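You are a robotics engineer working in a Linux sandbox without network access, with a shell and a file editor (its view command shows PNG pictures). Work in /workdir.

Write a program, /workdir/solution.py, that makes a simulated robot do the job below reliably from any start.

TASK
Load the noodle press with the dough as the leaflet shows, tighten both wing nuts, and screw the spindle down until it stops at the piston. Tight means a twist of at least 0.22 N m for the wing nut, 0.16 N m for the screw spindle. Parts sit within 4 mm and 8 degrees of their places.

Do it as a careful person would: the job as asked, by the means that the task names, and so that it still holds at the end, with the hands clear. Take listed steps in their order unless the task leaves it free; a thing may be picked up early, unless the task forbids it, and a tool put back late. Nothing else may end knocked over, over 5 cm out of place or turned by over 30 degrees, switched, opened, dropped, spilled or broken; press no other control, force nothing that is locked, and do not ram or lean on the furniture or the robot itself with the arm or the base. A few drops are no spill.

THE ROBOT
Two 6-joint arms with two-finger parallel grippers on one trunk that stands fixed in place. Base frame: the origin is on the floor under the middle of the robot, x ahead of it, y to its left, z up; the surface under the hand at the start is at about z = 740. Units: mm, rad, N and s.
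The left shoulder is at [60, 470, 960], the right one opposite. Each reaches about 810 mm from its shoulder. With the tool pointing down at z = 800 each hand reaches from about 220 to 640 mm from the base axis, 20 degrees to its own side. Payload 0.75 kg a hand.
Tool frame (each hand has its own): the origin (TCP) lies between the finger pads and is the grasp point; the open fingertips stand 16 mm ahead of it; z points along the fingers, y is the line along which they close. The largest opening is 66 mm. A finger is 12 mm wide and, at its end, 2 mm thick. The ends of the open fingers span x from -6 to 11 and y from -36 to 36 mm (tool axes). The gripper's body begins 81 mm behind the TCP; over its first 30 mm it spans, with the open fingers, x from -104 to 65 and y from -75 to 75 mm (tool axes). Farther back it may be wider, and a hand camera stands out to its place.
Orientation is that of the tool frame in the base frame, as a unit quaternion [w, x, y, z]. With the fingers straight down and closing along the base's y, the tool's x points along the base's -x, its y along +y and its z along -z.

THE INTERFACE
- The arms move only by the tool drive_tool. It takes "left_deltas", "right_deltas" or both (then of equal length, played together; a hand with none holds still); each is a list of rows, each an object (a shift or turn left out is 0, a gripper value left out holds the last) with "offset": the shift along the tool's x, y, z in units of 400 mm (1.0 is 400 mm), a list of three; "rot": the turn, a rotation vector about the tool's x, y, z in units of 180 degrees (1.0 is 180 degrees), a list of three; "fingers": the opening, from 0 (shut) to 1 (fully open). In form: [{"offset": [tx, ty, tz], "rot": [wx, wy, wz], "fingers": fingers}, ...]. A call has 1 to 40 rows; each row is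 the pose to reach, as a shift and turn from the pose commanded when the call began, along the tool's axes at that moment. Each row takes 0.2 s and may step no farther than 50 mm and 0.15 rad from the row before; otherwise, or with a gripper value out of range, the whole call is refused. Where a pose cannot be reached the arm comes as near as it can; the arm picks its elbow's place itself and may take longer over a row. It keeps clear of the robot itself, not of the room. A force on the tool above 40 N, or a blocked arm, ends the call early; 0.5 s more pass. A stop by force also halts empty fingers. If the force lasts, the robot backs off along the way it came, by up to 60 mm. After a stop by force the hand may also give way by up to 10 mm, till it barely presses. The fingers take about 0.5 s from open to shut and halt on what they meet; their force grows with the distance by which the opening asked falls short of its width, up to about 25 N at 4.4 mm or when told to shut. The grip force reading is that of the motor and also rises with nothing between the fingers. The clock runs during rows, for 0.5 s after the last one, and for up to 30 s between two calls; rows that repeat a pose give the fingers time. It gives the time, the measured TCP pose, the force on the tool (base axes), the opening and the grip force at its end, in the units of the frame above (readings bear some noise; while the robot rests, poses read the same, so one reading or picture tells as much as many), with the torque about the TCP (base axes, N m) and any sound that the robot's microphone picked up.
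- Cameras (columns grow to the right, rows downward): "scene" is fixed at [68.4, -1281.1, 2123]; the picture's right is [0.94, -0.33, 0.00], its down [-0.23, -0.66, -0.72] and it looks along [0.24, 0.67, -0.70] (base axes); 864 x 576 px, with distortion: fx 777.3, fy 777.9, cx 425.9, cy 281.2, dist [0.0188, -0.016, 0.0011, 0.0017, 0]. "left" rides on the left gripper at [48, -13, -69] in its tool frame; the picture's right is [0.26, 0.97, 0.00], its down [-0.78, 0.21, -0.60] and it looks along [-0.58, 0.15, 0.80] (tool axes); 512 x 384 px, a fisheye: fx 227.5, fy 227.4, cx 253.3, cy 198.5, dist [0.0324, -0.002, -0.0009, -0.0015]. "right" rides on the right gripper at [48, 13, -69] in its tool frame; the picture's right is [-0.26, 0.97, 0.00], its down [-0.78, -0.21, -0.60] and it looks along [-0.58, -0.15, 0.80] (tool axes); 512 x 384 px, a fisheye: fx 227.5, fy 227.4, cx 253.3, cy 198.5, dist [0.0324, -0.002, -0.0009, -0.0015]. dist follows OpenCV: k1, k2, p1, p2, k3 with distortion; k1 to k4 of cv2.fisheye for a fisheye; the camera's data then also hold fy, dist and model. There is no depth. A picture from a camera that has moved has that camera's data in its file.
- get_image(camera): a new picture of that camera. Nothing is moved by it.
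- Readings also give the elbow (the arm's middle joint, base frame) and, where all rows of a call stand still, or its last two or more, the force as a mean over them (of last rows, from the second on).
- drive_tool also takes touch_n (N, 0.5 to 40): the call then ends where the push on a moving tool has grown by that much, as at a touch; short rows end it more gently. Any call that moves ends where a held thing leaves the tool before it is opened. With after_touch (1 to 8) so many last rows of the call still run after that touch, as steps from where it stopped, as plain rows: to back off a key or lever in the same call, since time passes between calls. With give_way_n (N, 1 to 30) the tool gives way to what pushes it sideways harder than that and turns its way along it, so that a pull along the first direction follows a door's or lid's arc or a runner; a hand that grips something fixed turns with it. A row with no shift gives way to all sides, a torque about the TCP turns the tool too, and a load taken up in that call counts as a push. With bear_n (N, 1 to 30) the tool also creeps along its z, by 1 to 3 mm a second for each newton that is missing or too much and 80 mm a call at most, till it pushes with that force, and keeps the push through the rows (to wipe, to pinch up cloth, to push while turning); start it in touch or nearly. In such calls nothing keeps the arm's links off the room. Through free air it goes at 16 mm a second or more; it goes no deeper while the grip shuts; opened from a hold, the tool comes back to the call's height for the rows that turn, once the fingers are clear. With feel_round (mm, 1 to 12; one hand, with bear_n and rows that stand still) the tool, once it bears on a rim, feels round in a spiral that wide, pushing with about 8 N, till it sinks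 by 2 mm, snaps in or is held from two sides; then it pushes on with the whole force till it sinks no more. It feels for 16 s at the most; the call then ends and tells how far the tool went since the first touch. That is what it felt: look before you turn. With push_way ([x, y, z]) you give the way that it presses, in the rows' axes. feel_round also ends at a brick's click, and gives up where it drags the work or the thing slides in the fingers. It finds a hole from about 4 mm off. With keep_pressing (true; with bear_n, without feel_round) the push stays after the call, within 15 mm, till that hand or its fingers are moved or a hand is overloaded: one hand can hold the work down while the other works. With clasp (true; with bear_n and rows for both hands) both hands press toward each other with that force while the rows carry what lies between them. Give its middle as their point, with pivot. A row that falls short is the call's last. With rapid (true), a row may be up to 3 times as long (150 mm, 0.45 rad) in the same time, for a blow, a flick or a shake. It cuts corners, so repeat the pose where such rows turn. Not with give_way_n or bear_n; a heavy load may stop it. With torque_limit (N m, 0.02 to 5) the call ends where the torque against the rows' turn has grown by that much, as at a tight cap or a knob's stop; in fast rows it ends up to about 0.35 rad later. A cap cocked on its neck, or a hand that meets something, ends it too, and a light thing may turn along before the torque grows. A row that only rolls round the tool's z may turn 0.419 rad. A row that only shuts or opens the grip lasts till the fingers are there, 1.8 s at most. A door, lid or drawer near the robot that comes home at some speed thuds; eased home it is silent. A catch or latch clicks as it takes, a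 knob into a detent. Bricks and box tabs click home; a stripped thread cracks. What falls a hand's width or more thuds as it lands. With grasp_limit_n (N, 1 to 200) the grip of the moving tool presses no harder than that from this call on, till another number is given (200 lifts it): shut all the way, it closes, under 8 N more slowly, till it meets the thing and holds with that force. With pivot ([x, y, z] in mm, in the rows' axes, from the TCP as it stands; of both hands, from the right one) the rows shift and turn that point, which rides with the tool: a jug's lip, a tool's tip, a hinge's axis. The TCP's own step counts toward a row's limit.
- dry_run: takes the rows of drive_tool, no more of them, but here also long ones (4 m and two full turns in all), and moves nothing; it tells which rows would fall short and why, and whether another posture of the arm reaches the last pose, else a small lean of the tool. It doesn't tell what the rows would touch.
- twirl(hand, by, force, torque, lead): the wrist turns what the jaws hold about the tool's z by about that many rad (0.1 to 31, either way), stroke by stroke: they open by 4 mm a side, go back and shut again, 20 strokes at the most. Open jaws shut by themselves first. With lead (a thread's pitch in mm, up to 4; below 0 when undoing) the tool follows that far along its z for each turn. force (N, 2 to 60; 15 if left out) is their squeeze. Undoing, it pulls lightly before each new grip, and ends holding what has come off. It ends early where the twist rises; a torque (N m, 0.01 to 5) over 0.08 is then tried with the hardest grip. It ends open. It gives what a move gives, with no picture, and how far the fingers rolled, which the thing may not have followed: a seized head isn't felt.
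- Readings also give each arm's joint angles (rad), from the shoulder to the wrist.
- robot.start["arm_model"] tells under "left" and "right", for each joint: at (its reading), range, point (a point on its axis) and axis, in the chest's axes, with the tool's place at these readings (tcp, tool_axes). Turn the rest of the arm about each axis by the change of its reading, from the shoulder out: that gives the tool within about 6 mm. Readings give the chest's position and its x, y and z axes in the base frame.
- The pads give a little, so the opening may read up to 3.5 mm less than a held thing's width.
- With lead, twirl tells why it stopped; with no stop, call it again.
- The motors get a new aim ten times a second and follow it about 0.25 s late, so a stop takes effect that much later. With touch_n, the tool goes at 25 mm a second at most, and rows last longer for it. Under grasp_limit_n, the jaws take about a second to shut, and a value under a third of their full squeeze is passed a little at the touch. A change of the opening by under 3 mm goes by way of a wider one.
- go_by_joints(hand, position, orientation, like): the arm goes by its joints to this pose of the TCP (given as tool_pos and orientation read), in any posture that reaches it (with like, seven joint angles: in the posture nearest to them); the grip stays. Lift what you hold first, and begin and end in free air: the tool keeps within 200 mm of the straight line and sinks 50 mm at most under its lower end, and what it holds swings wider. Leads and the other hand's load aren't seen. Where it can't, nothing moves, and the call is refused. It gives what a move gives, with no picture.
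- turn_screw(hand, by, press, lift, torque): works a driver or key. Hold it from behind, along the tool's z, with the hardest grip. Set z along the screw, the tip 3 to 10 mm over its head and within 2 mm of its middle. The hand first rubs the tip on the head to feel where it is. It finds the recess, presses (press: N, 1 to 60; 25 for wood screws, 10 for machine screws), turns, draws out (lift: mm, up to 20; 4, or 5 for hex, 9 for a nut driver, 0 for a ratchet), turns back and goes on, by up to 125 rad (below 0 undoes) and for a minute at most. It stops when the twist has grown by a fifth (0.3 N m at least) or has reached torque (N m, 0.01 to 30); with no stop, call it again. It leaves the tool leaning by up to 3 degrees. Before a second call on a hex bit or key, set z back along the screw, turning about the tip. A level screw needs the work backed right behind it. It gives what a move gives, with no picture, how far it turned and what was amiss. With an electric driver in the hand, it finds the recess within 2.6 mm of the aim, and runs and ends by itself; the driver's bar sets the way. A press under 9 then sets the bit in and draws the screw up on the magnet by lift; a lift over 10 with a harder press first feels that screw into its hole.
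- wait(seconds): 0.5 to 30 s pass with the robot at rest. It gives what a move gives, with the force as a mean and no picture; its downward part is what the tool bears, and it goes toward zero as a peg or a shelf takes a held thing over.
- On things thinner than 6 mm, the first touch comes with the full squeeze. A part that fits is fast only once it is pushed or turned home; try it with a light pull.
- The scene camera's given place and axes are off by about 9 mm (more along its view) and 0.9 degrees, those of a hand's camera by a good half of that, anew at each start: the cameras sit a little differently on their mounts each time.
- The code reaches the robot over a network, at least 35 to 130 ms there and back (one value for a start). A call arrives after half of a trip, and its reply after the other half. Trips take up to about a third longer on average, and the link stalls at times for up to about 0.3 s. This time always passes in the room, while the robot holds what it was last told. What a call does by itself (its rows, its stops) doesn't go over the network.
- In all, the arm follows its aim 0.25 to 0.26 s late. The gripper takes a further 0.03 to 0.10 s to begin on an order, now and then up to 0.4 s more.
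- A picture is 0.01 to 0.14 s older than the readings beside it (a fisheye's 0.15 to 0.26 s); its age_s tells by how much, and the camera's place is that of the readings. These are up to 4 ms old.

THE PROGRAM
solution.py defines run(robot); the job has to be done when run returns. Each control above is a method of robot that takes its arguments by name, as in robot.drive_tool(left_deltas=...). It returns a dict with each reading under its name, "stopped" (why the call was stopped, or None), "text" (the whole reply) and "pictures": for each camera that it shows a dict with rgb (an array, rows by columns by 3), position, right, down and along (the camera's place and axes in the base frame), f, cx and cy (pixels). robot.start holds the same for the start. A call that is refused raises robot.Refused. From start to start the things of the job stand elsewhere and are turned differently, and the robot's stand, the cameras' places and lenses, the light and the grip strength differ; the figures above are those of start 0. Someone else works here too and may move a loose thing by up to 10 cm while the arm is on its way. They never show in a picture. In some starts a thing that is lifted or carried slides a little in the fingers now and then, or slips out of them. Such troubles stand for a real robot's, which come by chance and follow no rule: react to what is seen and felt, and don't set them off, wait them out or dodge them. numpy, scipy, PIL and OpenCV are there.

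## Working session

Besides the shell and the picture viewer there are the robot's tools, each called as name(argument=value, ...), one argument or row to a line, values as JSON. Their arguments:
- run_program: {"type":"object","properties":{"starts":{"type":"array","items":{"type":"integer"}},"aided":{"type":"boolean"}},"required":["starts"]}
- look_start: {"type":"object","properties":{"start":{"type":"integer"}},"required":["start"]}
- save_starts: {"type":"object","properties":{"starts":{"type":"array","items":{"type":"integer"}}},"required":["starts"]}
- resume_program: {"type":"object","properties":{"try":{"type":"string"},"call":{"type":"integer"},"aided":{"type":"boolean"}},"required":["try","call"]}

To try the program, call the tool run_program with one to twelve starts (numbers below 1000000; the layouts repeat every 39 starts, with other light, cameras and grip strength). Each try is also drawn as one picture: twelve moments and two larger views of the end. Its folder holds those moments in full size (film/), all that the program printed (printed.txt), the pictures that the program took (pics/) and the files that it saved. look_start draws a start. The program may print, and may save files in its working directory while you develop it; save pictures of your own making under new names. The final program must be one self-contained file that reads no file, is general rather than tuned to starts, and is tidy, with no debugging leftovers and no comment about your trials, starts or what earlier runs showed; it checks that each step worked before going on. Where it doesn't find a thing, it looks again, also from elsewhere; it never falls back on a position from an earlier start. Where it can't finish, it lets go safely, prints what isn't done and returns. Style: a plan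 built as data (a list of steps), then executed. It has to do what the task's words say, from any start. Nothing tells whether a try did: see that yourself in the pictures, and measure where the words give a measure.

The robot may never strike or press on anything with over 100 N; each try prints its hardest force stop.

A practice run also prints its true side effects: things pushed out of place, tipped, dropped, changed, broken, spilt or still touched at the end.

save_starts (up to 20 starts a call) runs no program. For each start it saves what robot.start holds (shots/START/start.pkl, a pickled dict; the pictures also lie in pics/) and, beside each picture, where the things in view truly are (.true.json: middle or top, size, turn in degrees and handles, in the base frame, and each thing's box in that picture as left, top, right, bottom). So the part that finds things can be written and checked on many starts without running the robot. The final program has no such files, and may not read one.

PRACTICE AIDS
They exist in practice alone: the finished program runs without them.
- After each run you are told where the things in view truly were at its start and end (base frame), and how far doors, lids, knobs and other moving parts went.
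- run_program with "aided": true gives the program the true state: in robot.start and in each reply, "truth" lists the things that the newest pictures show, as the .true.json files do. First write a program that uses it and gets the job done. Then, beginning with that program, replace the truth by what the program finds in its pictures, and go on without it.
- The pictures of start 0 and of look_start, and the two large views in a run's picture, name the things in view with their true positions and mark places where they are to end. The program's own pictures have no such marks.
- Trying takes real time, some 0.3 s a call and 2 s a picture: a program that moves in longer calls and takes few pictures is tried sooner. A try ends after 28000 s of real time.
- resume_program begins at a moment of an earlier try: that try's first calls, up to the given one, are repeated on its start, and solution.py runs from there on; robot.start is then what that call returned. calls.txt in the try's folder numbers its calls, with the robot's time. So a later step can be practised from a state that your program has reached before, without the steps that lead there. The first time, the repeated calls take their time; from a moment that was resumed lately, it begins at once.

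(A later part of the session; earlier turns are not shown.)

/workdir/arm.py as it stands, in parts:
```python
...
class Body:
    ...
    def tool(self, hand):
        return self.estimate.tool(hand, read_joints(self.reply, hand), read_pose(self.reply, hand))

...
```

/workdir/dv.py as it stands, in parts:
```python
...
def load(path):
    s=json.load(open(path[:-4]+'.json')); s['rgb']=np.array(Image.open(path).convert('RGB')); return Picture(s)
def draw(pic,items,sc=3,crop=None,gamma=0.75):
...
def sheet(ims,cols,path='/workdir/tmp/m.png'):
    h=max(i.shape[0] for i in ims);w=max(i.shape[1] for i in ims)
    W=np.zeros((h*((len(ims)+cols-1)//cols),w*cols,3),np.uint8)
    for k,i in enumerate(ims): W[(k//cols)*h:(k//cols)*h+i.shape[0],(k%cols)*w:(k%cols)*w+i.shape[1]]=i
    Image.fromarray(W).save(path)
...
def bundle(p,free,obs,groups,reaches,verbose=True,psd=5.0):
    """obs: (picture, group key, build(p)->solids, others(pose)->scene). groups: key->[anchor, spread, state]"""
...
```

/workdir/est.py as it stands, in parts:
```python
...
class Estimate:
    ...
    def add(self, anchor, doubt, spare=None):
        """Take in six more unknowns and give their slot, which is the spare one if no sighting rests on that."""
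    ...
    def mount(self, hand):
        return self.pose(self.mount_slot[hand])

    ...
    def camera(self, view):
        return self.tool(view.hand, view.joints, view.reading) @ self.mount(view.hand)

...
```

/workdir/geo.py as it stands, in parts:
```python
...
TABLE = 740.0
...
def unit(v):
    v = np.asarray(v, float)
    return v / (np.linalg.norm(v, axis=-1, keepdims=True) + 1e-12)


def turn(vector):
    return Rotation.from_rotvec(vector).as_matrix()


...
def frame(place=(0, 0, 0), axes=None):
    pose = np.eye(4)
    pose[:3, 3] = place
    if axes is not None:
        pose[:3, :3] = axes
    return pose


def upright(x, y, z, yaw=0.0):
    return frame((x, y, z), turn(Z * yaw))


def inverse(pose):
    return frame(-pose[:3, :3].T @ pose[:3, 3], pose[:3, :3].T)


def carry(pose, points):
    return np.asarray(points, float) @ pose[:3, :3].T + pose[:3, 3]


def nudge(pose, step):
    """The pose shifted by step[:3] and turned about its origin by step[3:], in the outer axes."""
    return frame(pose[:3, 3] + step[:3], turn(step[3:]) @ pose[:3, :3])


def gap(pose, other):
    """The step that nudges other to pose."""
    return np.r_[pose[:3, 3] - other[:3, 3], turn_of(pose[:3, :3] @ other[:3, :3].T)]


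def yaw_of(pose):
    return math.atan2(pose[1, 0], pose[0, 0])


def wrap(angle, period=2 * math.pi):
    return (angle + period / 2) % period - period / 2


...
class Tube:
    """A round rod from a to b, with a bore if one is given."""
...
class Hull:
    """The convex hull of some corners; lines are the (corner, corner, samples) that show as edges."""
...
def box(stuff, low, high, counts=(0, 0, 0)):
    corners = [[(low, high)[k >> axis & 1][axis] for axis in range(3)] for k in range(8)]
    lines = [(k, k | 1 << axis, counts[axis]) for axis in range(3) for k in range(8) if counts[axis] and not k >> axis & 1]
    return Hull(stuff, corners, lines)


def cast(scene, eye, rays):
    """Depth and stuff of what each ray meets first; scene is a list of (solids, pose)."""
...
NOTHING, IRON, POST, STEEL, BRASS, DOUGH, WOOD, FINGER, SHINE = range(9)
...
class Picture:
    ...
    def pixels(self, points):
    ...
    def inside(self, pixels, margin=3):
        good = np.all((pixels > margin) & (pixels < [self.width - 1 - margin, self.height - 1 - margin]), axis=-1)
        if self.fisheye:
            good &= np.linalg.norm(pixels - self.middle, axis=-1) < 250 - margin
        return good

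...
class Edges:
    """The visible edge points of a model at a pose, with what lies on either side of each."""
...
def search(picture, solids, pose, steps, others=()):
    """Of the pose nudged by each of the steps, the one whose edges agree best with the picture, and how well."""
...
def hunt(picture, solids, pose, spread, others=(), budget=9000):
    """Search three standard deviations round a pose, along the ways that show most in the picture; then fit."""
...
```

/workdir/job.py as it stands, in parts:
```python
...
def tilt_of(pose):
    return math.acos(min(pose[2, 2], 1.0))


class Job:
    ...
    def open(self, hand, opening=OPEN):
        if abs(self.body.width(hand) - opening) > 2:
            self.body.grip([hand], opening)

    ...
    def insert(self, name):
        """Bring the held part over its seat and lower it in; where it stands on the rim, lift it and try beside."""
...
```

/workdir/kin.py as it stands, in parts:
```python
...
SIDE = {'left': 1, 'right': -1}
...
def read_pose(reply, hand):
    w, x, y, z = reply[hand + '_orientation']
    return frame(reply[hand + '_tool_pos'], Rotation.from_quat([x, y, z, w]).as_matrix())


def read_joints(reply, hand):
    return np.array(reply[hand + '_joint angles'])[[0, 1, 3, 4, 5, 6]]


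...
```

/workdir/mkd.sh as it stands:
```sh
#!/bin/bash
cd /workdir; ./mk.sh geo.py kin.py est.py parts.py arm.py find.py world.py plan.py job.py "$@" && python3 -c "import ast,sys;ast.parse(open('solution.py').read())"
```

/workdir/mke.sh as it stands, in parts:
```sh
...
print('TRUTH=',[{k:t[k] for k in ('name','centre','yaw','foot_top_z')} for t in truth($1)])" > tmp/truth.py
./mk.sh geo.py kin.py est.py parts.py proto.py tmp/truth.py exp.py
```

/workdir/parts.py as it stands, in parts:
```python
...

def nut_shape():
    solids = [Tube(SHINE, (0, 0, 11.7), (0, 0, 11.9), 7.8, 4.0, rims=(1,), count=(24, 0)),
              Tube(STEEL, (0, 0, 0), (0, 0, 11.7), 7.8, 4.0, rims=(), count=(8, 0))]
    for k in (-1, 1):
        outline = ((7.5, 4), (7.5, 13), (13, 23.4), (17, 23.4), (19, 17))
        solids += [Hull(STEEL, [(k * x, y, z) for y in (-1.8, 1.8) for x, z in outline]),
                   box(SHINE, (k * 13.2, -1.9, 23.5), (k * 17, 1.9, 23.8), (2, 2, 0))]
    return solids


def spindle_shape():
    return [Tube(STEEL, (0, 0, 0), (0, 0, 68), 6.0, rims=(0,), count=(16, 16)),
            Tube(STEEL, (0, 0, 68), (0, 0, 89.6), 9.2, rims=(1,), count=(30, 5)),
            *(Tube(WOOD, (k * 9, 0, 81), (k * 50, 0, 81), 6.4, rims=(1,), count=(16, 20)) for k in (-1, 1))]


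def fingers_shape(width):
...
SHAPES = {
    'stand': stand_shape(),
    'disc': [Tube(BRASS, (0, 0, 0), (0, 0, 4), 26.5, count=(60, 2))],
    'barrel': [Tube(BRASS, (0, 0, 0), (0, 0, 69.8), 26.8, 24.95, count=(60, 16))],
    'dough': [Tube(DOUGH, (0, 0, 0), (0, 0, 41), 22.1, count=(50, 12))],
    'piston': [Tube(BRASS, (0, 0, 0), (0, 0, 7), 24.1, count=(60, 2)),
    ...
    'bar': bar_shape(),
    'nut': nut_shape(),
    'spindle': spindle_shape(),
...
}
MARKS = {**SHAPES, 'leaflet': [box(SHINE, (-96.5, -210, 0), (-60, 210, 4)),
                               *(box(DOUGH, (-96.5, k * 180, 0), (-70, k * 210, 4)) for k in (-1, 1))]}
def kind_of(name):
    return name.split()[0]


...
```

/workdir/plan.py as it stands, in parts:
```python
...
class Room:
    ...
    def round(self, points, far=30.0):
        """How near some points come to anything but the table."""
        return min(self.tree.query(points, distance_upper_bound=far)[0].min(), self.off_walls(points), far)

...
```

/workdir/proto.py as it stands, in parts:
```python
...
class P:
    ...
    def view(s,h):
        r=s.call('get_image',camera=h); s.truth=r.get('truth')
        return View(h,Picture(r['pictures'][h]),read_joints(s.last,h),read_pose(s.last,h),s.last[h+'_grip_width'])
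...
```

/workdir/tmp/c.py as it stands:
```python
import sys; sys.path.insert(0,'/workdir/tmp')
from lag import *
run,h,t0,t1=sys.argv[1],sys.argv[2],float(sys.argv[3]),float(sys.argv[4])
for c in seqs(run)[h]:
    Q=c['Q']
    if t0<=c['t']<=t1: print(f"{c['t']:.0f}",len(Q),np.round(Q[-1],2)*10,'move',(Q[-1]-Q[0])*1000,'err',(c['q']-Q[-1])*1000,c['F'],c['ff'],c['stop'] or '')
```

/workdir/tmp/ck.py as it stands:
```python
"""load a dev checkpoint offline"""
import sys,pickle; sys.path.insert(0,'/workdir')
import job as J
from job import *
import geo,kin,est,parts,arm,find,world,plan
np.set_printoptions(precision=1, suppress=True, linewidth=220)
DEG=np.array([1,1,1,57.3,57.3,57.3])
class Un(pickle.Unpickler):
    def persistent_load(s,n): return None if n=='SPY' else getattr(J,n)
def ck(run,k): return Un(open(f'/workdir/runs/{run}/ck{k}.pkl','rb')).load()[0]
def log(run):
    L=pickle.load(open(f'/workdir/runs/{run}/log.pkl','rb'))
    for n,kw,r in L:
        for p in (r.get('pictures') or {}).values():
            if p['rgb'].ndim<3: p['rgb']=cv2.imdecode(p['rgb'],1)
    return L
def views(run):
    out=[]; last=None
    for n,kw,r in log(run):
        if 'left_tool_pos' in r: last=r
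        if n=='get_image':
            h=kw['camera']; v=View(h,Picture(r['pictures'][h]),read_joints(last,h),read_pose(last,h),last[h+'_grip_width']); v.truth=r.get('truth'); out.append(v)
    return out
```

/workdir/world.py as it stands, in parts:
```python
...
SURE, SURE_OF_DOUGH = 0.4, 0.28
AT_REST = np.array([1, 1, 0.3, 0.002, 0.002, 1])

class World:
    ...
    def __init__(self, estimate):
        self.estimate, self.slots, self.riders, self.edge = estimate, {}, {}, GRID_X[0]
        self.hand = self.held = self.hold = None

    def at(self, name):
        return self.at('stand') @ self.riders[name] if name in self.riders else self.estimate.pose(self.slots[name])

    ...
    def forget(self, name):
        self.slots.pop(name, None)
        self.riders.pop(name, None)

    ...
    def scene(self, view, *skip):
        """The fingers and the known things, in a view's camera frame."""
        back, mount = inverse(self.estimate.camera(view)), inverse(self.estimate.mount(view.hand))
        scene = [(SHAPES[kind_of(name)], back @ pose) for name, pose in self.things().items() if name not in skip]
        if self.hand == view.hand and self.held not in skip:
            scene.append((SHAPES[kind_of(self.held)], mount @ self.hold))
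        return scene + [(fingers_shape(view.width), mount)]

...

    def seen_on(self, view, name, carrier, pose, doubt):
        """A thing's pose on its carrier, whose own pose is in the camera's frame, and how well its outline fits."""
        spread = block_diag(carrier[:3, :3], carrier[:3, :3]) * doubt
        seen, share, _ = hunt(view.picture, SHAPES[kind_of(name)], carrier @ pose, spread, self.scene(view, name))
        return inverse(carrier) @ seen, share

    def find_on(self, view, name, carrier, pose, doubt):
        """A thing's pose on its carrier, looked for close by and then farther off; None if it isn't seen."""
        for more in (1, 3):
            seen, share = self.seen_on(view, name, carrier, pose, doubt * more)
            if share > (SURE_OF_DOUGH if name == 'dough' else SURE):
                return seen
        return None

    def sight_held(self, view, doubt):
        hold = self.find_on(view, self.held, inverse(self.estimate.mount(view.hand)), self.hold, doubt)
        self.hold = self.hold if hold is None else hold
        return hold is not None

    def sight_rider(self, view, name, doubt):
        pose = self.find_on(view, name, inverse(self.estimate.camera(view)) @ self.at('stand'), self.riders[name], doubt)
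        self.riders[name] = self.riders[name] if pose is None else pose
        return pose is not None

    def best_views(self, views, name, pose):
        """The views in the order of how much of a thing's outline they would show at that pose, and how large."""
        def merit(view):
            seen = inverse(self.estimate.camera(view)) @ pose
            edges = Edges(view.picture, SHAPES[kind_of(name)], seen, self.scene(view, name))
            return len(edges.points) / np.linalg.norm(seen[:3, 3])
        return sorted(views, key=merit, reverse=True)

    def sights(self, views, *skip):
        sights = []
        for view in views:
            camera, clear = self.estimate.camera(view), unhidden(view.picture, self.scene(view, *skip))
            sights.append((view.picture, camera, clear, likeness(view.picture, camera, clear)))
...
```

View /workdir/tmp/m.png

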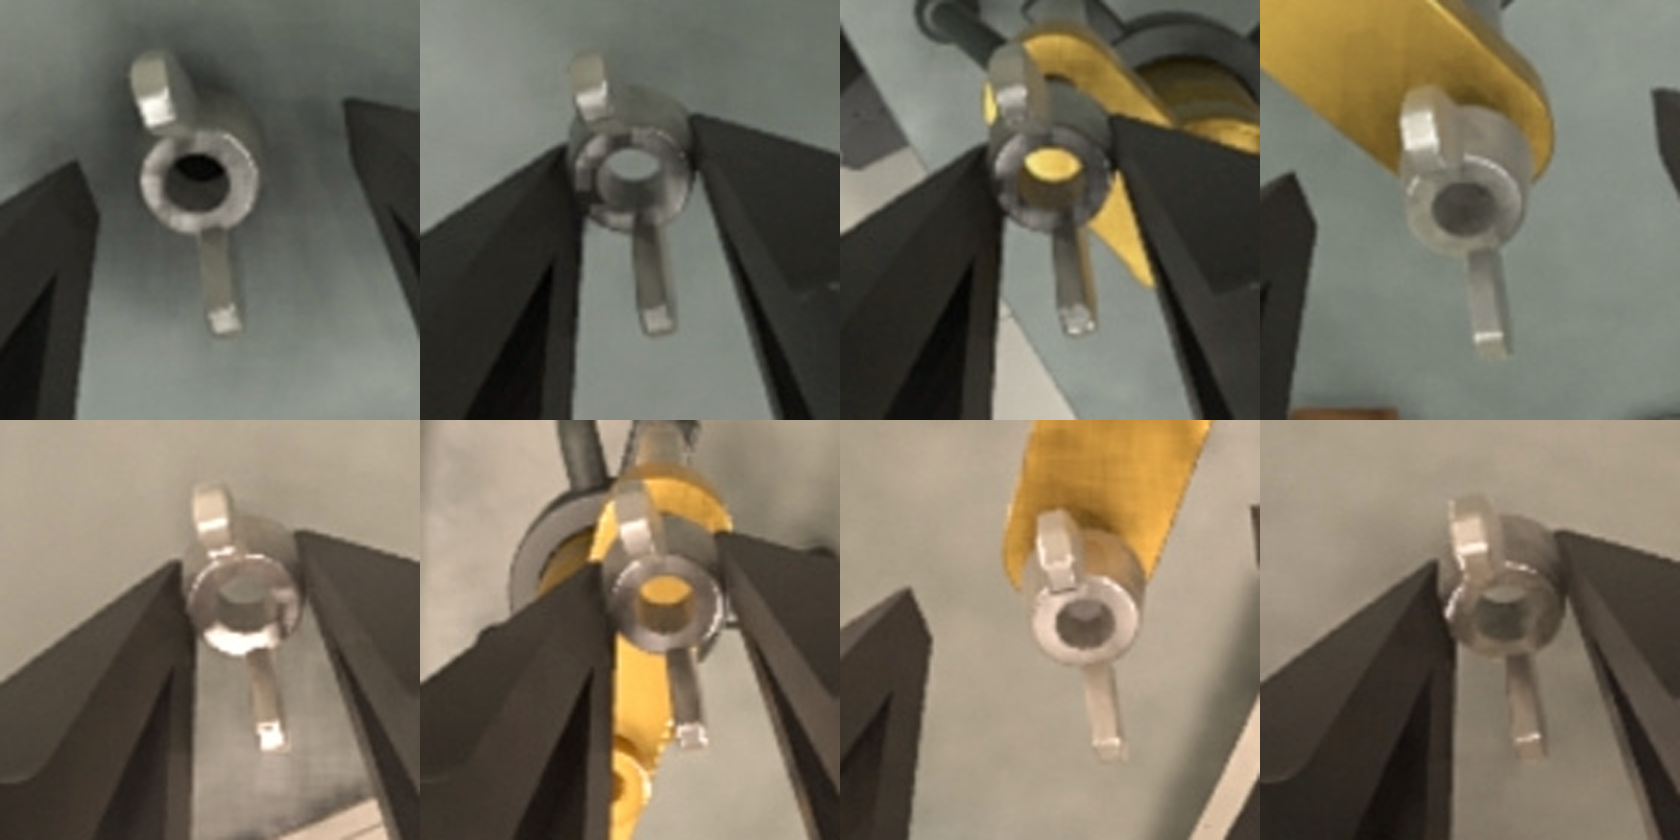

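```bash
cd /workdir && cat > tmp/b.py <<'E'
import sys; sys.path.insert(0,'/workdir'); sys.path.insert(0,'/workdir/tmp')
from ck import *
from dv import draw,sheet
C=[]
for run in ('032_start0','032_start8','032_start21','032_start35'):
    V=views(run); J=ck(run,7); W=J.world; E=J.estimate
    for i,v in enumerate(V[:50]):
        for n in ('nut 1','nut 2'):
            T=inverse(E.camera(v))@W.at(n); eye=inverse(T)[:3,3]; d=np.linalg.norm(eye); px=v.picture.pixels(carry(T,[0,0,12]))[0]
            if v.picture.inside(px,30) and T[2,3]>0 and cast([(fingers_shape(v.width),inverse(E.mount(v.hand)))],np.zeros(3),unit(T[:3,3])[None])[0][0]>1e4: C.append((abs(eye[1])/d/d,run,i,n,px,v,T))
C.sort(key=lambda c:-c[0]); ims=[]
for c in C[:4]:
    px=c[4]; print(c[:4],inverse(c[6])[:3,3]); ims.append(draw(c[5].picture,[],7,(px[0]-30,px[1]-30,px[0]+30,px[1]+30),1))
V=views('032_start0')
for p in (64,65,67,70): ims.append(draw(V[p-1].picture,[],3,(180,110,320,250),0.9))
sheet(ims,4)
E
python3 tmp/b.py
```

```text
(np.float64(0.00379904028816516), '032_start35', 48, 'nut 2') [100.67 132.52  84.77]
(np.float64(0.003315312744739943), '032_start35', 49, 'nut 1') [-76.64  94.91 117.24]
(np.float64(0.003222005261625482), '032_start0', 33, 'nut 1') [ 89.21 102.87 115.7 ]
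(np.float64(0.0032016075407295336), '032_start35', 47, 'nut 1') [-75.99  92.06 120.43]
```

View /workdir/tmp/m.png

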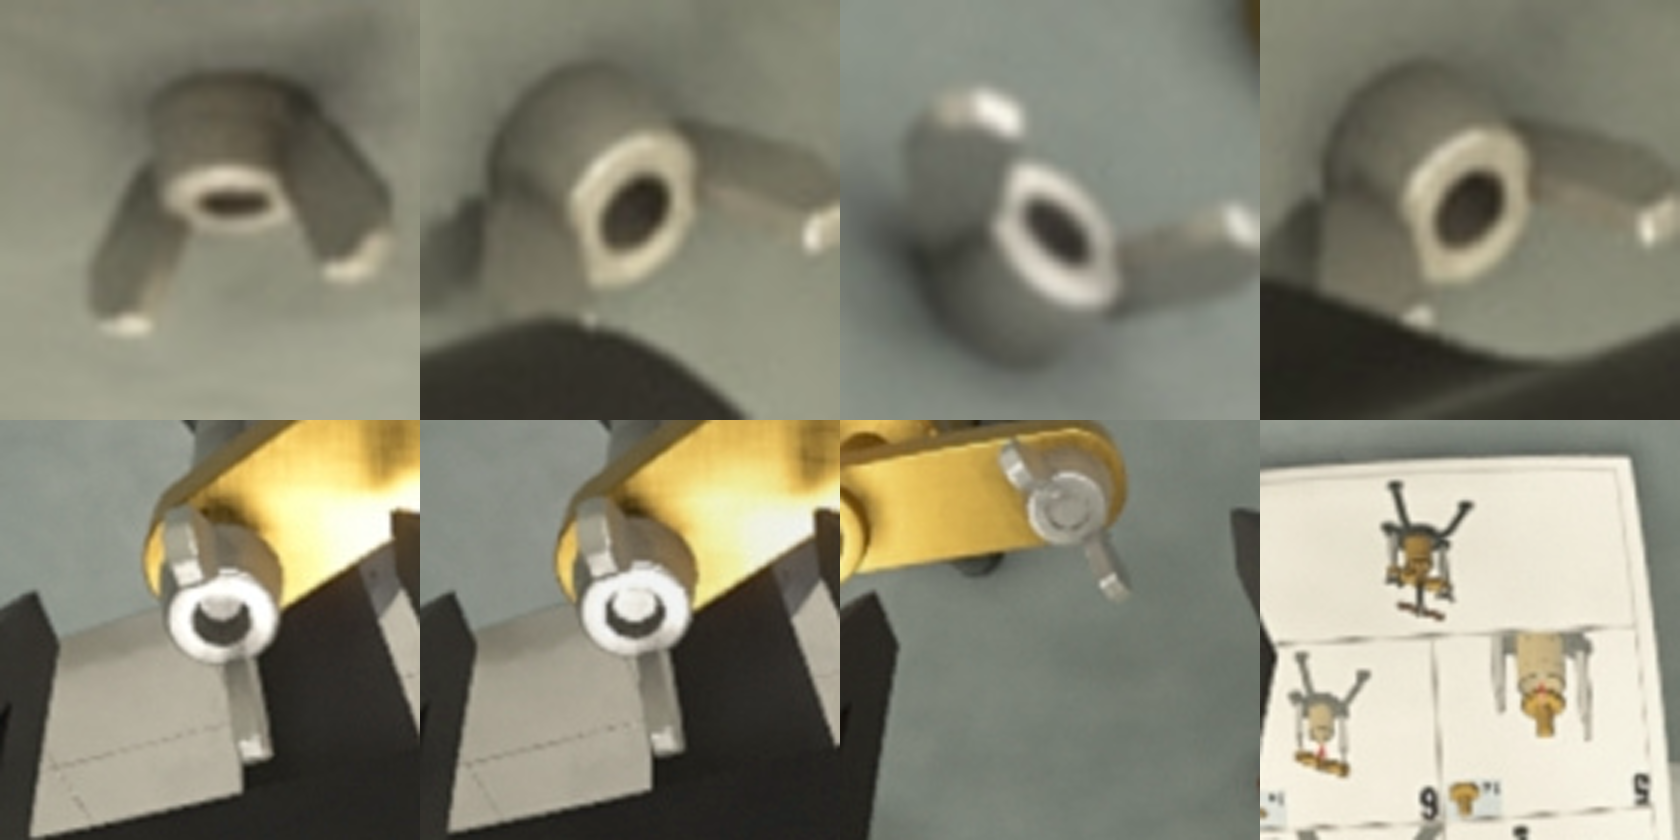

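```bash
cd /workdir && cat > tmp/nutdata.py <<'E'
import sys,re; sys.path.insert(0,'/workdir'); sys.path.insert(0,'/workdir/tmp')
from ck import *
T_,H_=[],[]
for run in ('032_start0','032_start8','032_start21','032_start35'):
    V=views(run); J=ck(run,7); W=J.world; E=J.estimate; tr=open(f'runs/{run}/trace.txt').read().split('\n')
    for i,v in enumerate(V[:49]):
        for n in ('nut 1','nut 2'):
            T=inverse(E.camera(v))@W.at(n); d=np.linalg.norm(T[:3,3]); px=v.picture.pixels(carry(T,[0,0,12]))[0]; F=[(fingers_shape(v.width),inverse(E.mount(v.hand)))]
            if d<220 and v.picture.inside(px,30) and T[2,3]>0 and cast(F,np.zeros(3),unit(T[:3,3])[None])[0][0]>1e4: T_.append((run,i+1,v,T,F,E.camera(v)))
    last=None; done=set()
    for l in tr:
        m=re.search(r'sight (nut \d) p(\d+) (\S+) \[ *(\S+) +(\S+) *\] (\S+)',l)
        if m and int(m[2])>49 and float(m[3])>.4:
            v=V[int(m[2])-1]; P=upright(float(m[4]),float(m[5]),TABLE,math.radians(float(m[6]))); T=inverse(E.camera(v))@P; F=[(fingers_shape(v.width),inverse(E.mount(v.hand)))]
            if np.linalg.norm(T[:3,3])<150: T_.append((run,int(m[2]),v,T,F,E.camera(v)))
            last=(P,v); hold=None
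        m=re.search(r'held (nut \d) p(\d+)',l)
        if m and int(m[2]) not in done:
            done.add(int(m[2])); v=V[int(m[2])-1]; tool=E.tool(v.hand,v.joints,v.reading)
            if hold is None:
                L=log(run); k=[j for j,(n,kw,r) in enumerate(L) if n=='get_image'][int(m[2])-1]
                j=max(j for j in range(k) if L[j][0]=='drive_tool' and L[j][1].get('right_deltas',[{}])[0].get('fingers')==0); r=L[j-1][2] if 'right_tool_pos' in L[j-1][2] else L[j-2][2]
                hold=inverse(E.tool('right',read_joints(r,'right'),read_pose(r,'right')))@last[0]; hold[1,3]-=carry(hold,Z*8)[1]
            P=tool@hold; t=min([t for t in v.truth if t['name']=='wing nut'],key=lambda t:np.linalg.norm(np.array(t['centre'])-P[:3,3]))
            print(run,m[2],'prior tilt %.1f'%(tilt_of(P)*57.3),'true',t['tilt'],'d',np.array(t['centre'])-carry(P,Z*12),'yaw',round(wrap(yaw_of(P)*57.3-t['yaw'],180)))
            H_.append((run,int(m[2]),v,hold,inverse(E.mount(v.hand)),t,tool))
print(len(T_),len(H_)); pickle.dump((T_,H_),open('tmp/nut.pkl','wb'))
E
python3 tmp/nutdata.py
```

```text
032_start0 57 prior tilt 0.5 true 1 d [6.6 1.7 0.4] yaw 2
032_start0 58 prior tilt 3.4 true 4 d [ 4.9  2.5 -2. ] yaw 2
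032_start0 59 prior tilt 1.2 true 1 d [ 4.4  2.7 -2.1] yaw 1
032_start0 60 prior tilt 3.5 true 4 d [ 4.5  2.5 -2.3] yaw 1
032_start0 75 prior tilt 0.0 true 0 d [ 4.7  1.9 -0. ] yaw 1
032_start0 76 prior tilt 5.4 true 6 d [ 4.6  3.  -1.6] yaw 0
032_start0 77 prior tilt 4.6 true 5 d [ 5.3  2.9 -1. ] yaw 0
032_start0 78 prior tilt 4.4 true 5 d [ 4.9  3.  -1.6] yaw 0
032_start0 79 prior tilt 4.4 true 5 d [ 5.3  2.8 -1.6] yaw 1
032_start0 80 prior tilt 4.7 true 5 d [ 4.7  2.4 -1.9] yaw 0
032_start0 81 prior tilt 4.3 true 4 d [ 4.7  2.7 -1.3] yaw 0
032_start0 82 prior tilt 4.1 true 4 d [ 4.3  2.8 -1.7] yaw 0
032_start0 83 prior tilt 6.6 true 7 d [6.5 1.1 0.1] yaw 0
032_start0 84 prior tilt 6.2 true 6 d [6.  1.6 0.3] yaw 0
032_start0 85 prior tilt 6.1 true 6 d [6.3 0.6 0.3] yaw 0
032_start0 86 prior tilt 6.0 true 6 d [6.7 0.7 0.6] yaw 0
032_start0 87 prior tilt 6.3 true 6 d [ 6.   1.2 -0. ] yaw 0
032_start0 88 prior tilt 6.2 true 6 d [6.1 0.9 0.2] yaw 0
032_start8 53 prior tilt 0.7 true 1 d [ 3.4 -4.   1.1] yaw 2
032_start8 54 prior tilt 6.0 true 6 d [ 5.7  1.5 -0.6] yaw 2
032_start8 55 prior tilt 0.7 true 0 d [ 4.6  0.5 -1.7] yaw 2
032_start8 56 prior tilt 1.8 true 0 d [ 4.7  0.4 -1.8] yaw 2
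032_start8 72 prior tilt 1.1 true 1 d [ 4.3 -2.8  0.5] yaw 0
032_start8 73 prior tilt 4.1 true 4 d [ 3.5  1.7 -0.1] yaw 1
032_start8 74 prior tilt 0.2 true 0 d [3.7 1.7 0.6] yaw 1
032_start8 75 prior tilt 1.1 true 1 d [3.  1.4 0.3] yaw 1
032_start8 76 prior tilt 1.1 true 1 d [3.  1.8 0.1] yaw 0
032_start8 77 prior tilt 5.4 true 6 d [3.3 1.  0.3] yaw 0
032_start8 78 prior tilt 6.7 true 7 d [3.3 1.  0.7] yaw 0
032_start8 79 prior tilt 6.2 true 6 d [3.  1.2 0.3] yaw 1
032_start21 53 prior tilt 0.8 true 0 d [-3.  -4.1  0.4] yaw 1
032_start21 54 prior tilt 15.4 true 16 d [-4.4 -3.7  0.1] yaw 2
032_start21 58 prior tilt 0.2 true 0 d [-2.9 -3.1  0.6] yaw 1
032_start21 59 prior tilt 6.0 true 6 d [-0.7 -1.5 -0.6] yaw 1
032_start21 60 prior tilt 12.1 true 12 d [-1.2 -2.6 -0.1] yaw 1
032_start21 61 prior tilt 17.9 true 18 d [-1.  -3.1 -0.9] yaw 1
032_start35 57 prior tilt 0.2 true 0 d [ 2.3  1.8 -0.1] yaw 0
032_start35 58 prior tilt 17.7 true 17 d [1.4 3.3 0.9] yaw 0
032_start35 62 prior tilt 0.1 true 1 d [1.4 2.9 0.4] yaw 1
032_start35 63 prior tilt 0.4 true 1 d [1.4 2.3 0.4] yaw 1
032_start35 64 prior tilt 0.4 true 1 d [0.6 2.4 0.8] yaw 1
032_start35 65 prior tilt 0.4 true 1 d [ 1.   2.5 -0. ] yaw 1
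032_start35 66 prior tilt 0.5 true 1 d [ 0.8  2.1 -0.2] yaw 1
26 43
```

```bash
cd /workdir && cat > tmp/nutfit.py <<'E'
import sys,re; sys.path.insert(0,'/workdir'); sys.path.insert(0,'/workdir/tmp')
from ck import *
from dv import bundle,draw,sheet
T_,H_=pickle.load(open('tmp/nut.pkl','rb'))
def build(p):
    s=[Tube(STEEL,(0,0,p['h']-.2),(0,0,p['h']),p['rt'],p['bore'],rims=(1,),count=(28,0)),
       Tube(STEEL,(0,0,0),(0,0,1),p['rb'],p['bore'],rims=(0,),count=(28,0)),
       Tube(STEEL,(0,0,1),(0,0,p['h']-.2),p['rt'],p['bore'],rims=(),count=(8,0))]
    out=[(7.6,p['z0']),(p['x1'],p['z1']),(p['x2'],p['z2']),(p['x3'],p['z2']),(p['x4'],p['z4']),(7.6,p['z5'])]
    for k in (-1,1):
        s.append(Hull(STEEL,[(k*x,y,z) for y in (-p['t'],p['t']) for x,z in out],[(o+i,o+i+1,c) for o in (0,6) for i,c in enumerate((5,2,2,1,5))]+[(2,8,2),(3,9,2)]))
    return s
p=dict(h=11.8,rt=7.8,rb=9,bore=4.1,t=1.8,z0=3,x1=19,z1=17.5,x2=17,z2=23.5,x3=13.5,x4=12,z4=21,z5=13)
obs=[];G={}
for run,i,v,T,F,cam in T_:
    G[run,i,round(T[0,3])]=[T,block_diag(cam[:3,:3].T,cam[:3,:3].T)*np.array([1.5,1.5,.4,.003,.003,.04]),np.zeros(6)]; obs.append((v.picture,(run,i,round(T[0,3])),build,lambda T,F=F:F))
seen={}
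for run,i,v,hold,M,t,tool in H_:
    k=(run,round(hold[0,3],3)); seen[k]=seen.get(k,0)+1
    if seen[k]>4: continue
    G.setdefault(k,[M@hold,block_diag(M[:3,:3],M[:3,:3])*np.array([.6,.5,.6,.01,.01,.02]),np.zeros(6)]); obs.append((v.picture,k,build,lambda T,F=[(fingers_shape(v.width),M)]:F))
bundle(p,[],obs,G,(5,3),False)
p=bundle(p,list(p),obs,G,(4,3,3,2,2,2,2),psd=1.5); pickle.dump(p,open('tmp/nutp.pkl','wb'))
for k in seen: print(k,G[k][2]*np.array([.6,.5,.6,.57,.57,1.15]))
ims=[]
for pic,k,b,oth in [obs[j] for j in (1,3,12,22,26,35,42,48)]:
    a,sp,st=G[k]; T=nudge(a,sp@st); e=Edges(pic,build(p),T,oth(T)); c=e.pixels.mean(0); r=max(np.abs(e.pixels-c).max()+6,20); sc=int(200/r)
    ims.append(draw(pic,[(e.pixels,(255,0,0))],sc,(c[0]-r,c[1]-r,c[0]+r,c[1]+r),.9))
sheet(ims,4)
E
time python3 tmp/nutfit.py
```

```text
share 0.698 med 0.41
dict(h=10.95, rt=7.68, rb=10.12, bore=4.31, t=1.83, z0=-1.09, x1=19.82, z1=15.07, x2=15.72, z2=22.90, x3=12.34, x4=11.45, z4=21.14, z5=12.35)
{'z0': 0.5, 'x4': 0.56, 'z4': 1.23}
('032_start0', np.float64(3.782)) [-0.31  0.72 -0.53 -0.06 -0.34  1.11]
('032_start0', np.float64(1.491)) [-0.55  0.62 -0.05 -0.27 -0.83  0.24]
('032_start8', np.float64(2.387)) [-0.67  0.59 -0.47  0.04 -0.39  0.6 ]
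('032_start8', np.float64(3.193)) [-0.01  0.64 -1.08 -0.6   0.16 -0.53]
('032_start21', np.float64(3.346)) [-1.17 -0.12 -0.78 -0.17  0.14  0.84]
('032_start21', np.float64(0.393)) [ 0.01  0.01 -0.81  0.03 -0.69  1.12]
('032_start35', np.float64(3.028)) [-0.25  0.48 -0.01  0.24 -0.26 -0.56]
('032_start35', np.float64(1.386)) [-0.66  0.58 -0.01 -0.21 -0.05  0.28]
real	0m5.198s
user	0m5.028s
sys	0m0.256s
```

View /workdir/tmp/m.png

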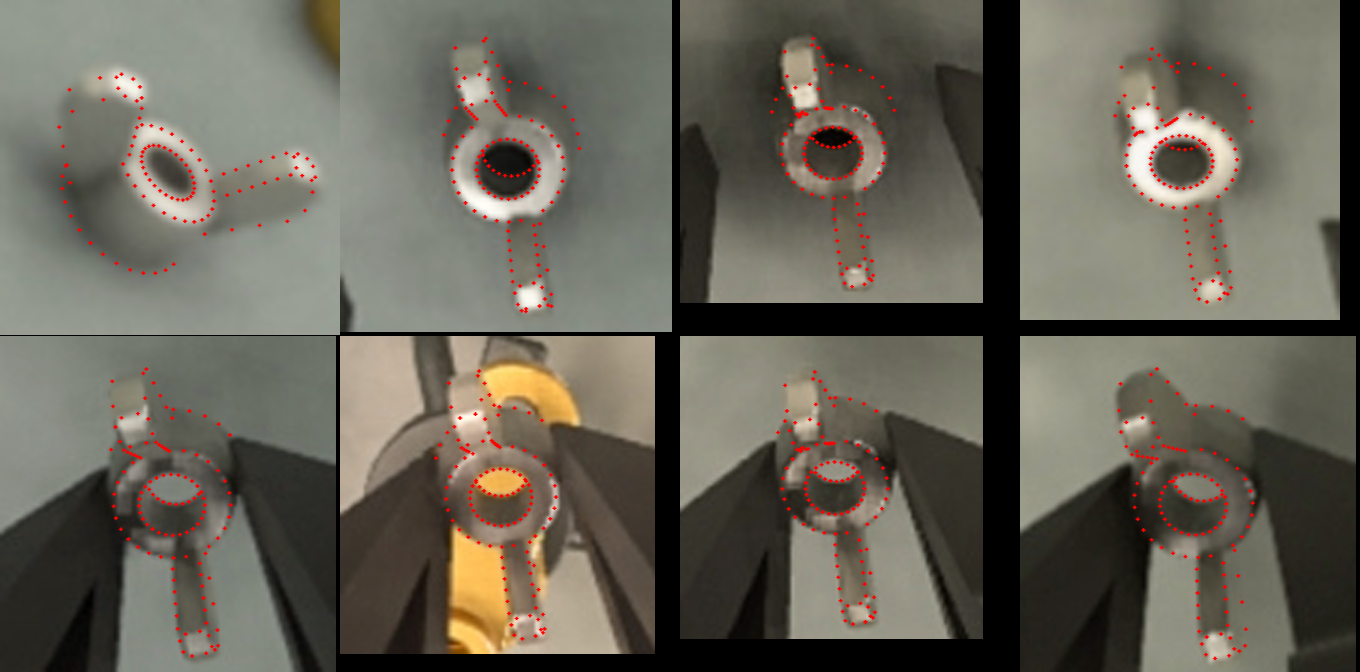

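```bash
cd /workdir && cat > tmp/sub.py <<'E'
def sub(f,a,b,n=1):
    s=open(f).read(); assert s.count(a)>=1,(f,a); open(f,'w').write(s.replace(a,b) if n==0 else s.replace(a,b,n))
def cut(f,a,b,new):
    """replace from the start of a up to the start of b"""
    s=open(f).read(); i=s.index(a); j=s.index(b,i+1) if b else len(s); open(f,'w').write(s[:i]+new+s[j:])
E
python3 - <<'E'
import sys; sys.path.insert(0,'tmp')
from sub import *
cut('parts.py','def nut_shape','def spindle_shape','''def nut_shape(top):
    solids = [Tube(top, (0, 0, 10.8), (0, 0, 11), 7.7, 4.3, rims=(1,), count=(28, 0)),
              Tube(STEEL, (0, 0, 1), (0, 0, 10.8), 7.7, 4.3, rims=(), count=(8, 0)),
              Tube(STEEL, (0, 0, 0), (0, 0, 1), 10.0, 4.3, rims=(0,), count=(28, 0))]
    outline = ((8, 0), (19.7, 15.2), (15.8, 22.7), (12.3, 22.7), (11.4, 21), (7.6, 12.3))
    lines = [(face + k, face + k + 1, count) for face in (0, 6) for k, count in enumerate((4, 2, 0, 0, 5))]
    for k in (-1, 1):
        solids += [Hull(STEEL, [(k * x, y, z) for y in (-1.85, 1.85) for x, z in outline], lines),
                   box(top, (k * 12.3, -1.85, 22.7), (k * 15.8, 1.85, 23), (2, 2, 0))]
    return solids


''')
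sub('parts.py',"'nut': nut_shape(),","'nut': nut_shape(SHINE),")
sub('parts.py',"MARKS = {**SHAPES,","IN_SHADE = {**SHAPES, 'nut': nut_shape(STEEL)}\nMARKS = {**SHAPES, 'nut': nut_shape(SHINE)[:2] + nut_shape(SHINE)[3:],\n        ")
cut('world.py','    def seen_on','    def best_views','''    def seen_on(self, view, name, carrier, pose, doubt):
        """A thing's pose on its carrier, whose own pose is in the camera's frame, and how well its outline fits."""
        spread = block_diag(carrier[:3, :3], carrier[:3, :3]) * doubt
        seen, share, _ = hunt(view.picture, IN_SHADE[kind_of(name)], carrier @ pose, spread, self.scene(view, name))
        return inverse(carrier) @ seen, share

    def find_on(self, view, name, carrier, pose, doubts):
        """A thing's pose on its carrier, or None, and whether it has moved: a wider doubt has to fit clearly better."""
        best, least, moved = None, SURE_OF_DOUGH if name == 'dough' else SURE, False
        for count, doubt in enumerate(doubts):
            seen, share = self.seen_on(view, name, carrier, pose, np.array(doubt))
            if share > least:
                best, moved = seen, count > 0
            least = max(least, share + 0.07)
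            if least > 0.85:
                break
        return best, moved

    def take_hold(self, hand, name, hold):
        self.forget(name)
        self.hand, self.held, self.hold, self.first_hold = hand, name, hold, hold

    def sight_held(self, view):
        hold, moved = self.find_on(view, self.held, inverse(self.estimate.mount(view.hand)), self.first_hold, HOLD_DOUBTS)
        if hold is not None:
            self.hold, self.first_hold = hold, hold if moved else self.first_hold
        return hold is not None

    def sight_rider(self, view, name, spin):
        doubts = [(0.25, 0.25, 0.5, 0.004, 0.004, spin), (0.7, 0.7, 1.5, 0.025, 0.025, 2 * spin), (2, 2, 4, 0.06, 0.06, 4 * spin)]
        pose, _ = self.find_on(view, name, inverse(self.estimate.camera(view)) @ self.at('stand'), self.riders[name], doubts)
        if pose is not None:
            self.riders[name] = pose
        return pose is not None

''')
sub('world.py',"AT_REST =","HOLD_DOUBTS = ((0.4, 0.3, 0.4, 0.003, 0.004, 0.004), (1.2, 0.5, 1.2, 0.01, 0.03, 0.015), (3, 0.8, 3, 0.02, 0.08, 0.03))\nAT_REST =")
sub('world.py',"self.hand = self.held = self.hold = None","self.hand = self.held = self.hold = self.first_hold = None")
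E
cat > tmp/nuttest.py <<'E'
import sys,re; sys.path.insert(0,'/workdir'); sys.path.insert(0,'/workdir/tmp')
from ck import *
import time
T_,H_=pickle.load(open('tmp/nut.pkl','rb')); rng=np.random.default_rng(0)
o=[[hunt(v.picture,s['nut'],T,block_diag(c[:3,:3].T,c[:3,:3].T)*np.array([1.5,1.5,.3,.002,.002,.04]),F)[1] for s in (SHAPES,IN_SHADE)] for r,i,v,T,F,c in T_]
print((np.array(o).T*100).astype(int))
Js={}; t0=time.time()
for run,i,v,hold,M,t,tool in H_[::2]:
    W=Js.setdefault(run,ck(run,7)).world; W.slots={}; line=f'{run[9:]} {i}'
    for slide in (0,1):
        step=slide*np.r_[rng.normal()*2.5,0,rng.normal()*2.5,0,rng.normal()*.12,0]
        c=carry(hold,Z*7); W.take_hold('right','nut 1',frame(c+step[:3],turn(step[3:]))@frame(-c)@hold); ok=W.sight_held(v)
        line+=f" | {gap(W.hold,hold)*DEG} {W.seen_on(v,'nut 1',M,W.hold,np.ones(6)*1e-4)[1]:.2f} "+(f'from {(step*DEG)[[0,2,4]]}' if slide else '')+('' if ok else ' LOST')
    print(line)
print(time.time()-t0)
E
python3 tmp/nuttest.py
```

```text
[[73 70 71 79 73 66 64 71 70 75 68 74 65 80 75 62 76 81 77 71 73 68 68 73 56 75]
 [72 70 71 79 74 71 67 74 76 76 69 75 67 80 76 66 77 81 77 70 73 68 68 73 58 76]]
0 57 | [-0.4  0.6 -0.2  0.  -0.   0.3] 0.66  | [-0.3  0.7 -0.5 -0.1 -0.   1.4] 0.68 from [ 0.3 -1.3  2.5]
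0 59 | [-0.3  0.7 -0.5  0.  -0.2  0.5] 0.72  | [-0.1  0.8 -0.9 -0.1 -0.6  0.9] 0.72 from [-3.2 -1.6  0.3]
0 75 | [-0.4  0.6 -0.  -0.  -0.1  0.1] 0.63  | [-0.5  0.6 -0.4 -0.1 -2.2  0. ] 0.63 from [-1.8 -1.4 -2.2]
0 77 | [-0.4  0.6 -0.1  0.  -0.3  0.1] 0.70  | [-0.6  0.7 -0.4 -0.3 -3.6  0.1] 0.70 from [ 3.4 -1.7  2.4]
0 79 | [-0.3  0.6 -0.2  0.  -0.3  0.1] 0.73  | [-0.8  0.6  0.2 -0.2 -1.1  0.4] 0.73 from [-2.3 -1.1  1.5]
0 81 | [-0.3  0.7 -0.4  0.1 -0.3  0.2] 0.75  | [-0.4  0.7 -0.4 -0.2 -0.8  0.6] 0.75 from [1.4 0.5 2.4]
0 83 | [-0.5  0.5  0.  -0.1  0.  -0. ] 0.66  | [-0.7  0.7  0.2 -0.7 -0.1 -0.2] 0.67 from [ 3.7 -3.1 10.4]
0 85 | [-0.5  0.5  0.  -0.1  0.  -0. ] 0.65  | [ 0.9  0.   3.7  0.  13.5 -0. ] 0.39 from [-0.8  3.6 13.5] LOST
0 87 | [-0.5  0.5  0.1 -0.1  0.  -0.1] 0.64  | [-1.1  0.6  0.9 -0.2 -0.2  0.7] 0.67 from [-3.  -0.   4.5]
8 53 | [-0.4  0.6 -0.6  0.1 -0.4  0.1] 0.67  | [-0.1  0.7 -1.5 -0.4 -0.9  0.9] 0.65 from [ 1.7 -3.  -4.5]
8 55 | [-0.6  0.6 -0.4  0.1 -0.2  0.1] 0.76  | [-1.5  0.5  0.5  0.1 -1.5  0. ] 0.75 from [-1.2  0.8 -1.8]
8 72 | [-0.3  0.6 -0.6 -0.   0.1 -0.2] 0.58  | [-4.9  0.   0.1 -0.   4.7  0. ] 0.20 from [-5.5  0.1  4.7] LOST
8 74 | [-0.2  0.4 -0.6 -0.1  0.1 -0.2] 0.66  | [ 0.6  0.7 -1.9 -0.7  0.8 -0.2] 0.72 from [-3.3 -1.7  6.4]
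8 76 | [ 0.5  0.7 -1.5 -0.8  1.2  0.1] 0.68  | [ 0.6  1.  -1.9 -1.7  1.  -0. ] 0.69 from [-1.6 -0.9 -7.5]
8 78 | [-0.2  0.5 -0.7 -0.   0.  -0.2] 0.57  | [ 1.1  0.7 -2.9 -0.5 -0.5  0.1] 0.61 from [ 3.2 -1.9 11.6]
21 53 | [-1.3 -0.2 -0.7 -0.1  0.1  0.2] 0.69  | [-1.3 -0.2 -0.3 -0.4  1.3  0.8] 0.71 from [-1.8  0.6  7.1]
21 58 | [-0.3 -0.1 -0.2 -0.   0.   0.1] 0.66  | [-0.4 -0.  -0.2 -1.3  0.1  0.4] 0.66 from [-3.5  1.3  6.8]
21 60 | [-0.1  0.1 -0.4  0.1 -0.3  0.3] 0.71  | [ 0.1  0.  -0.9  0.4 -0.6  0.7] 0.73 from [-3.2 -1.8  4.3]
35 57 | [-0.1  0.5 -0.2  0.1 -0.1 -0.1] 0.60  | [ 0.1  0.5 -0.2  0.1  1.3 -0.1] 0.57 from [ 0.3 -0.2  1.4]
35 62 | [-0.6  0.5 -0.1 -0.  -0.1  0.1] 0.61  | [-1.1  0.   1.5 -0.2  4.   0.7] 0.62 from [1.8 2.1 8. ]
35 64 | [-0.5  0.5 -0.1 -0.  -0.1  0. ] 0.65  | [-1.1  0.5  0.5 -0.5 -0.8 -0.1] 0.67 from [-3.6 -0.3 -5.3]
35 66 | [-0.6  0.5 -0.1 -0.  -0.1  0. ] 0.65  | [-1.6 -0.   1.8 -0.4  2.6  0.5] 0.63 from [-2.6 -2.6  1.8]
11.183252096176147
```

```bash
cd /workdir && for s in 0 8 21 35; do sed -n '/STEP 5/,/STEP 6/p' runs/032_start$s/trace.txt | cut -c1-130 | grep -E "spot|sight" ; done; python3 tmp/c.py 032_start0 right 218 231;  python3 tmp/c.py 032_start0 left 218 231; cat > tmp/d.py <<'E'
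import sys; sys.path.insert(0,'/workdir/tmp')
from ck import *
for s in (0,8,21,35):
    run=f'032_start{s}'; L=log(run); J=ck(run,6); E=J.estimate
    k=[i for i,(n,kw,r) in enumerate(L) if n=='drive_tool' and 'left_deltas' in kw and 'right_deltas' in kw][:5]
    for i in k[:4]:
        r=L[i][2]; P={h:carry(E.tool(h,read_joints(r,h),read_pose(r,h)),[4,0,6]) for h in SIDE}; d=P['left']-P['right']
        print(s,i,(P['left']+P['right'])/2,'yaw %.1f'%math.degrees(math.atan2(-d[0],d[1])),'span %.1f'%np.linalg.norm(d),r['left_force'],r['right_force'])
E
python3 tmp/d.py
```

```text
#101 t195  spot [(array([514. ,  17.6]), 0), (array([394. , -82.4]), 14)] []
#106 t210   sight stand p40 0.74 [515.3  17.4] -0.2 d [ 1.3 -0.1] 
#109 t217   sight stand p41 0.79 [514.4  18.8] 0.4 d [-0.9  1.4] 
#116 t230   sight stand p42 0.74 [394.9 -78.7] 8.6 d [0.9 1.1] 
#117 t230   sight stand p43 0.82 [394.9 -79. ] 9.2 d [ 0.  -0.3] 
#119 t233  spot [(array([394.9, -79. ]), 9), (array([394.9, -79. ]), 24)] []
#123 t246   sight stand p44 0.78 [394.4 -79.2] 8.6 d [-0.5 -0.2] 
#126 t253   sight stand p45 0.85 [394.6 -79.1] 9.3 d [0.2 0.1] 
#133 t263   sight stand p46 0.72 [398.7 -75.1] 18.4 d [0.1 1. ] 
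#134 t263   sight stand p47 0.80 [398.2 -75.5] 18.7 d [-0.4 -0.4] 
#100 t181  spot [(array([413.3,  70.5]), 0), (array([313.3, -49.5]), 0)] []
#105 t196   sight stand p40 0.72 [415.1  70.5] -0.0 d [1.7 0. ] 
#108 t202   sight stand p41 0.82 [413.5  70.1] 0.7 d [-1.5 -0.5] 
#115 t214   sight stand p42 0.76 [314.3 -45.2] -4.0 d [0.9 4.2] 
#116 t214   sight stand p43 0.81 [314.5 -49.3] -3.4 d [ 0.2 -4. ] 
#109 t219  spot [(array([419.5, -28.6]), 0), (array([379.5, -88.6]), 0)] []
#114 t231   sight stand p40 0.73 [419.2 -28.2] -0.3 d [-0.3  0.4] 
#117 t237   sight stand p41 0.83 [418.6 -27.2] 0.8 d [-0.6  0.9] 
#124 t248   sight stand p42 0.75 [377.9 -86.8] -2.8 d [0.7 0.1] 
#125 t248   sight stand p43 0.81 [378.5 -86.1] -1.7 d [0.6 0.7] 
#117 t230  spot [(array([567.4,  17.9]), 0), (array([ 427.4, -122.1]), 0)] []
#122 t245   sight stand p44 0.76 [568.4  19.5] 0.0 d [1.  1.6] 
#125 t252   sight stand p45 0.79 [566.8  18.5] 0.3 d [-1.6 -0.9] 
#132 t265   sight stand p46 0.80 [ 426.4 -117.7] -3.3 d [0.7 3.3] 
#133 t265   sight stand p47 0.79 [ 427.1 -120. ] -3.1 d [ 0.7 -2.2] 
219 8 [ 4.5  8.8 12.  14.8 10.6 12.3] move [  80.2   80.4 -106.1   16.2  -53.9   44.3] err [-3.6  7.5 23.  -3.4 -2.4 -2.5] [-9.2, -4.3, 2.6] 0.0 
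220 3 [ 4.5  8.8 12.  14.8 10.6 12.3] move [0. 0. 0. 0. 0. 0.] err [-2.9  7.7 23.7 -2.1 -2.  -4.8] [-5.9, -4.7, 2.2] 25.0 
224 18 [ 3.3  5.9 17.3 13.7 12.9  9. ] move [-129.4 -290.6  531.2 -117.   236.8 -332.6] err [ 16.5  43.4  -0.2  -8.5 -15.    6.8] [7.1, 7.9, -9.7] 24.2 
226 8 [ 3.2  6.6 16.5 13.3 13.3  9.1] move [ -5.7  70.3 -72.8 -37.2  40.5   4.2] err [ 18.7   5.5  16.4 -14.9   6.9   7.2] [-8.1, -1.6, 4.4] 25.4 
228 3 [ 3.2  6.6 16.5 13.3 13.3  9.1] move [0. 0. 0. 0. 0. 0.] err [ 1.9 10.5 16.6 -4.4  0.3 -0. ] [-5.6, -1.8, 1.6] 0.1 
230 6 [ 2.3  6.  16.3 12.6 14.1  9.4] move [-93.7 -55.4 -18.6 -71.4  81.4  32.8] err [ 3.3 33.1 15.7 -3.7 -5.6 -1.4] [-0.9, 0.7, -2.9] 0.2 
220 3 [ 4.2  9.3  9.1 10.1 13.1 13.6] move [0. 0. 0. 0. 0. 0.] err [ -2.7  11.8   9.8 -12.3   9.2  -0.7] [-7.8, 4.4, 1.9] 24.9 
224 18 [ 7.6  5.6 15.6 13.   7.  13.2] move [ 341.6 -365.5  649.6  282.7 -604.1  -38.7] err [-16.   45.1   1.3 -13.9  -5.3   4.4] [8.0, -5.6, -7.0] 24.4 
226 8 [ 7.9  5.9 16.  13.5  6.4 12.9] move [ 23.2  23.2  37.   57.9 -67.1 -32.3] err [-23.4   3.9   2.6 -19.7   0.8  25.2] [-1.1, 5.7, 5.9] 24.8 
228 3 [ 7.9  5.9 16.  13.5  6.4 12.9] move [0. 0. 0. 0. 0. 0.] err [-24.3   4.4   3.4 -15.1   6.4  17.8] [-2.8, 2.3, -0.9] 0.1 
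230 6 [ 7.2  4.5 17.  13.1  6.9 12.9] move [ -70.5 -140.7  104.1  -41.    55.8   -3.5] err [ 5.  34.9  0.1  0.8 -1.9  5.3] [5.3, -4.5, -3.1] 0.0 
0 111 [515.1  17.7 884.4] yaw -0.1 span 114.0 [-7.8, 4.4, 1.9] [-5.9, -4.7, 2.2]
0 112 [395.9 -79.2 884.4] yaw 9.1 span 114.8 [8.0, -5.6, -7.0] [7.1, 7.9, -9.7]
0 113 [394.9 -80.6 884.3] yaw 9.0 span 114.9 [-1.1, 5.7, 5.9] [-8.1, -1.6, 4.4]
0 114 [398.2 -83.1 883.5] yaw 12.4 span 121.3 [-2.8, 2.3, -0.9] [-5.6, -1.8, 1.6]
8 110 [415.3  71.2 882.9] yaw -0.1 span 116.4 [0.2, 1.8, 2.6] [-7.5, -7.6, 2.6]
8 111 [315.1 -44.9 883.1] yaw -4.1 span 118.3 [-1.9, 3.8, -7.8] [5.6, 8.2, -10.1]
8 112 [314.5 -48.7 883. ] yaw -3.2 span 118.8 [1.5, 4.0, 4.8] [-7.6, -4.7, 3.7]
8 113 [315.1 -51.  882.9] yaw 3.0 span 116.7 [-0.5, 0.6, 2.2] [-3.4, -1.9, 2.2]
21 119 [420.5 -26.3 876. ] yaw 0.2 span 114.9 [-6.5, 6.5, 3.1] [-6.5, -5.9, 3.1]
21 120 [377.9 -83.6 876.3] yaw -2.4 span 114.6 [-3.7, 3.0, -3.0] [8.2, 8.4, -12.2]
21 121 [378.4 -86.7 876.1] yaw -1.4 span 115.0 [-6.8, 10.6, 6.5] [-8.6, -2.2, 4.9]
21 122 [383.1 -90.7 874.9] yaw 3.5 span 119.0 [0.1, 1.4, 2.2] [-4.7, -1.6, 1.2]
35 127 [567.   18.7 882.6] yaw -1.1 span 115.0 [-8.6, 4.3, 0.9] [-7.7, -5.2, 2.4]
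35 128 [ 426.5 -118.1  882.5] yaw -4.9 span 115.0 [9.6, -7.1, -7.4] [8.5, 8.7, -12.6]
35 129 [ 426.3 -120.4  882.1] yaw -3.6 span 115.3 [-0.8, 5.1, 3.9] [-9.9, -5.7, 4.7]
35 130 [ 429.3 -124.1  881.9] yaw 3.1 span 117.8 [-1.7, 2.3, 1.3] [-4.0, -0.5, 2.7]
```

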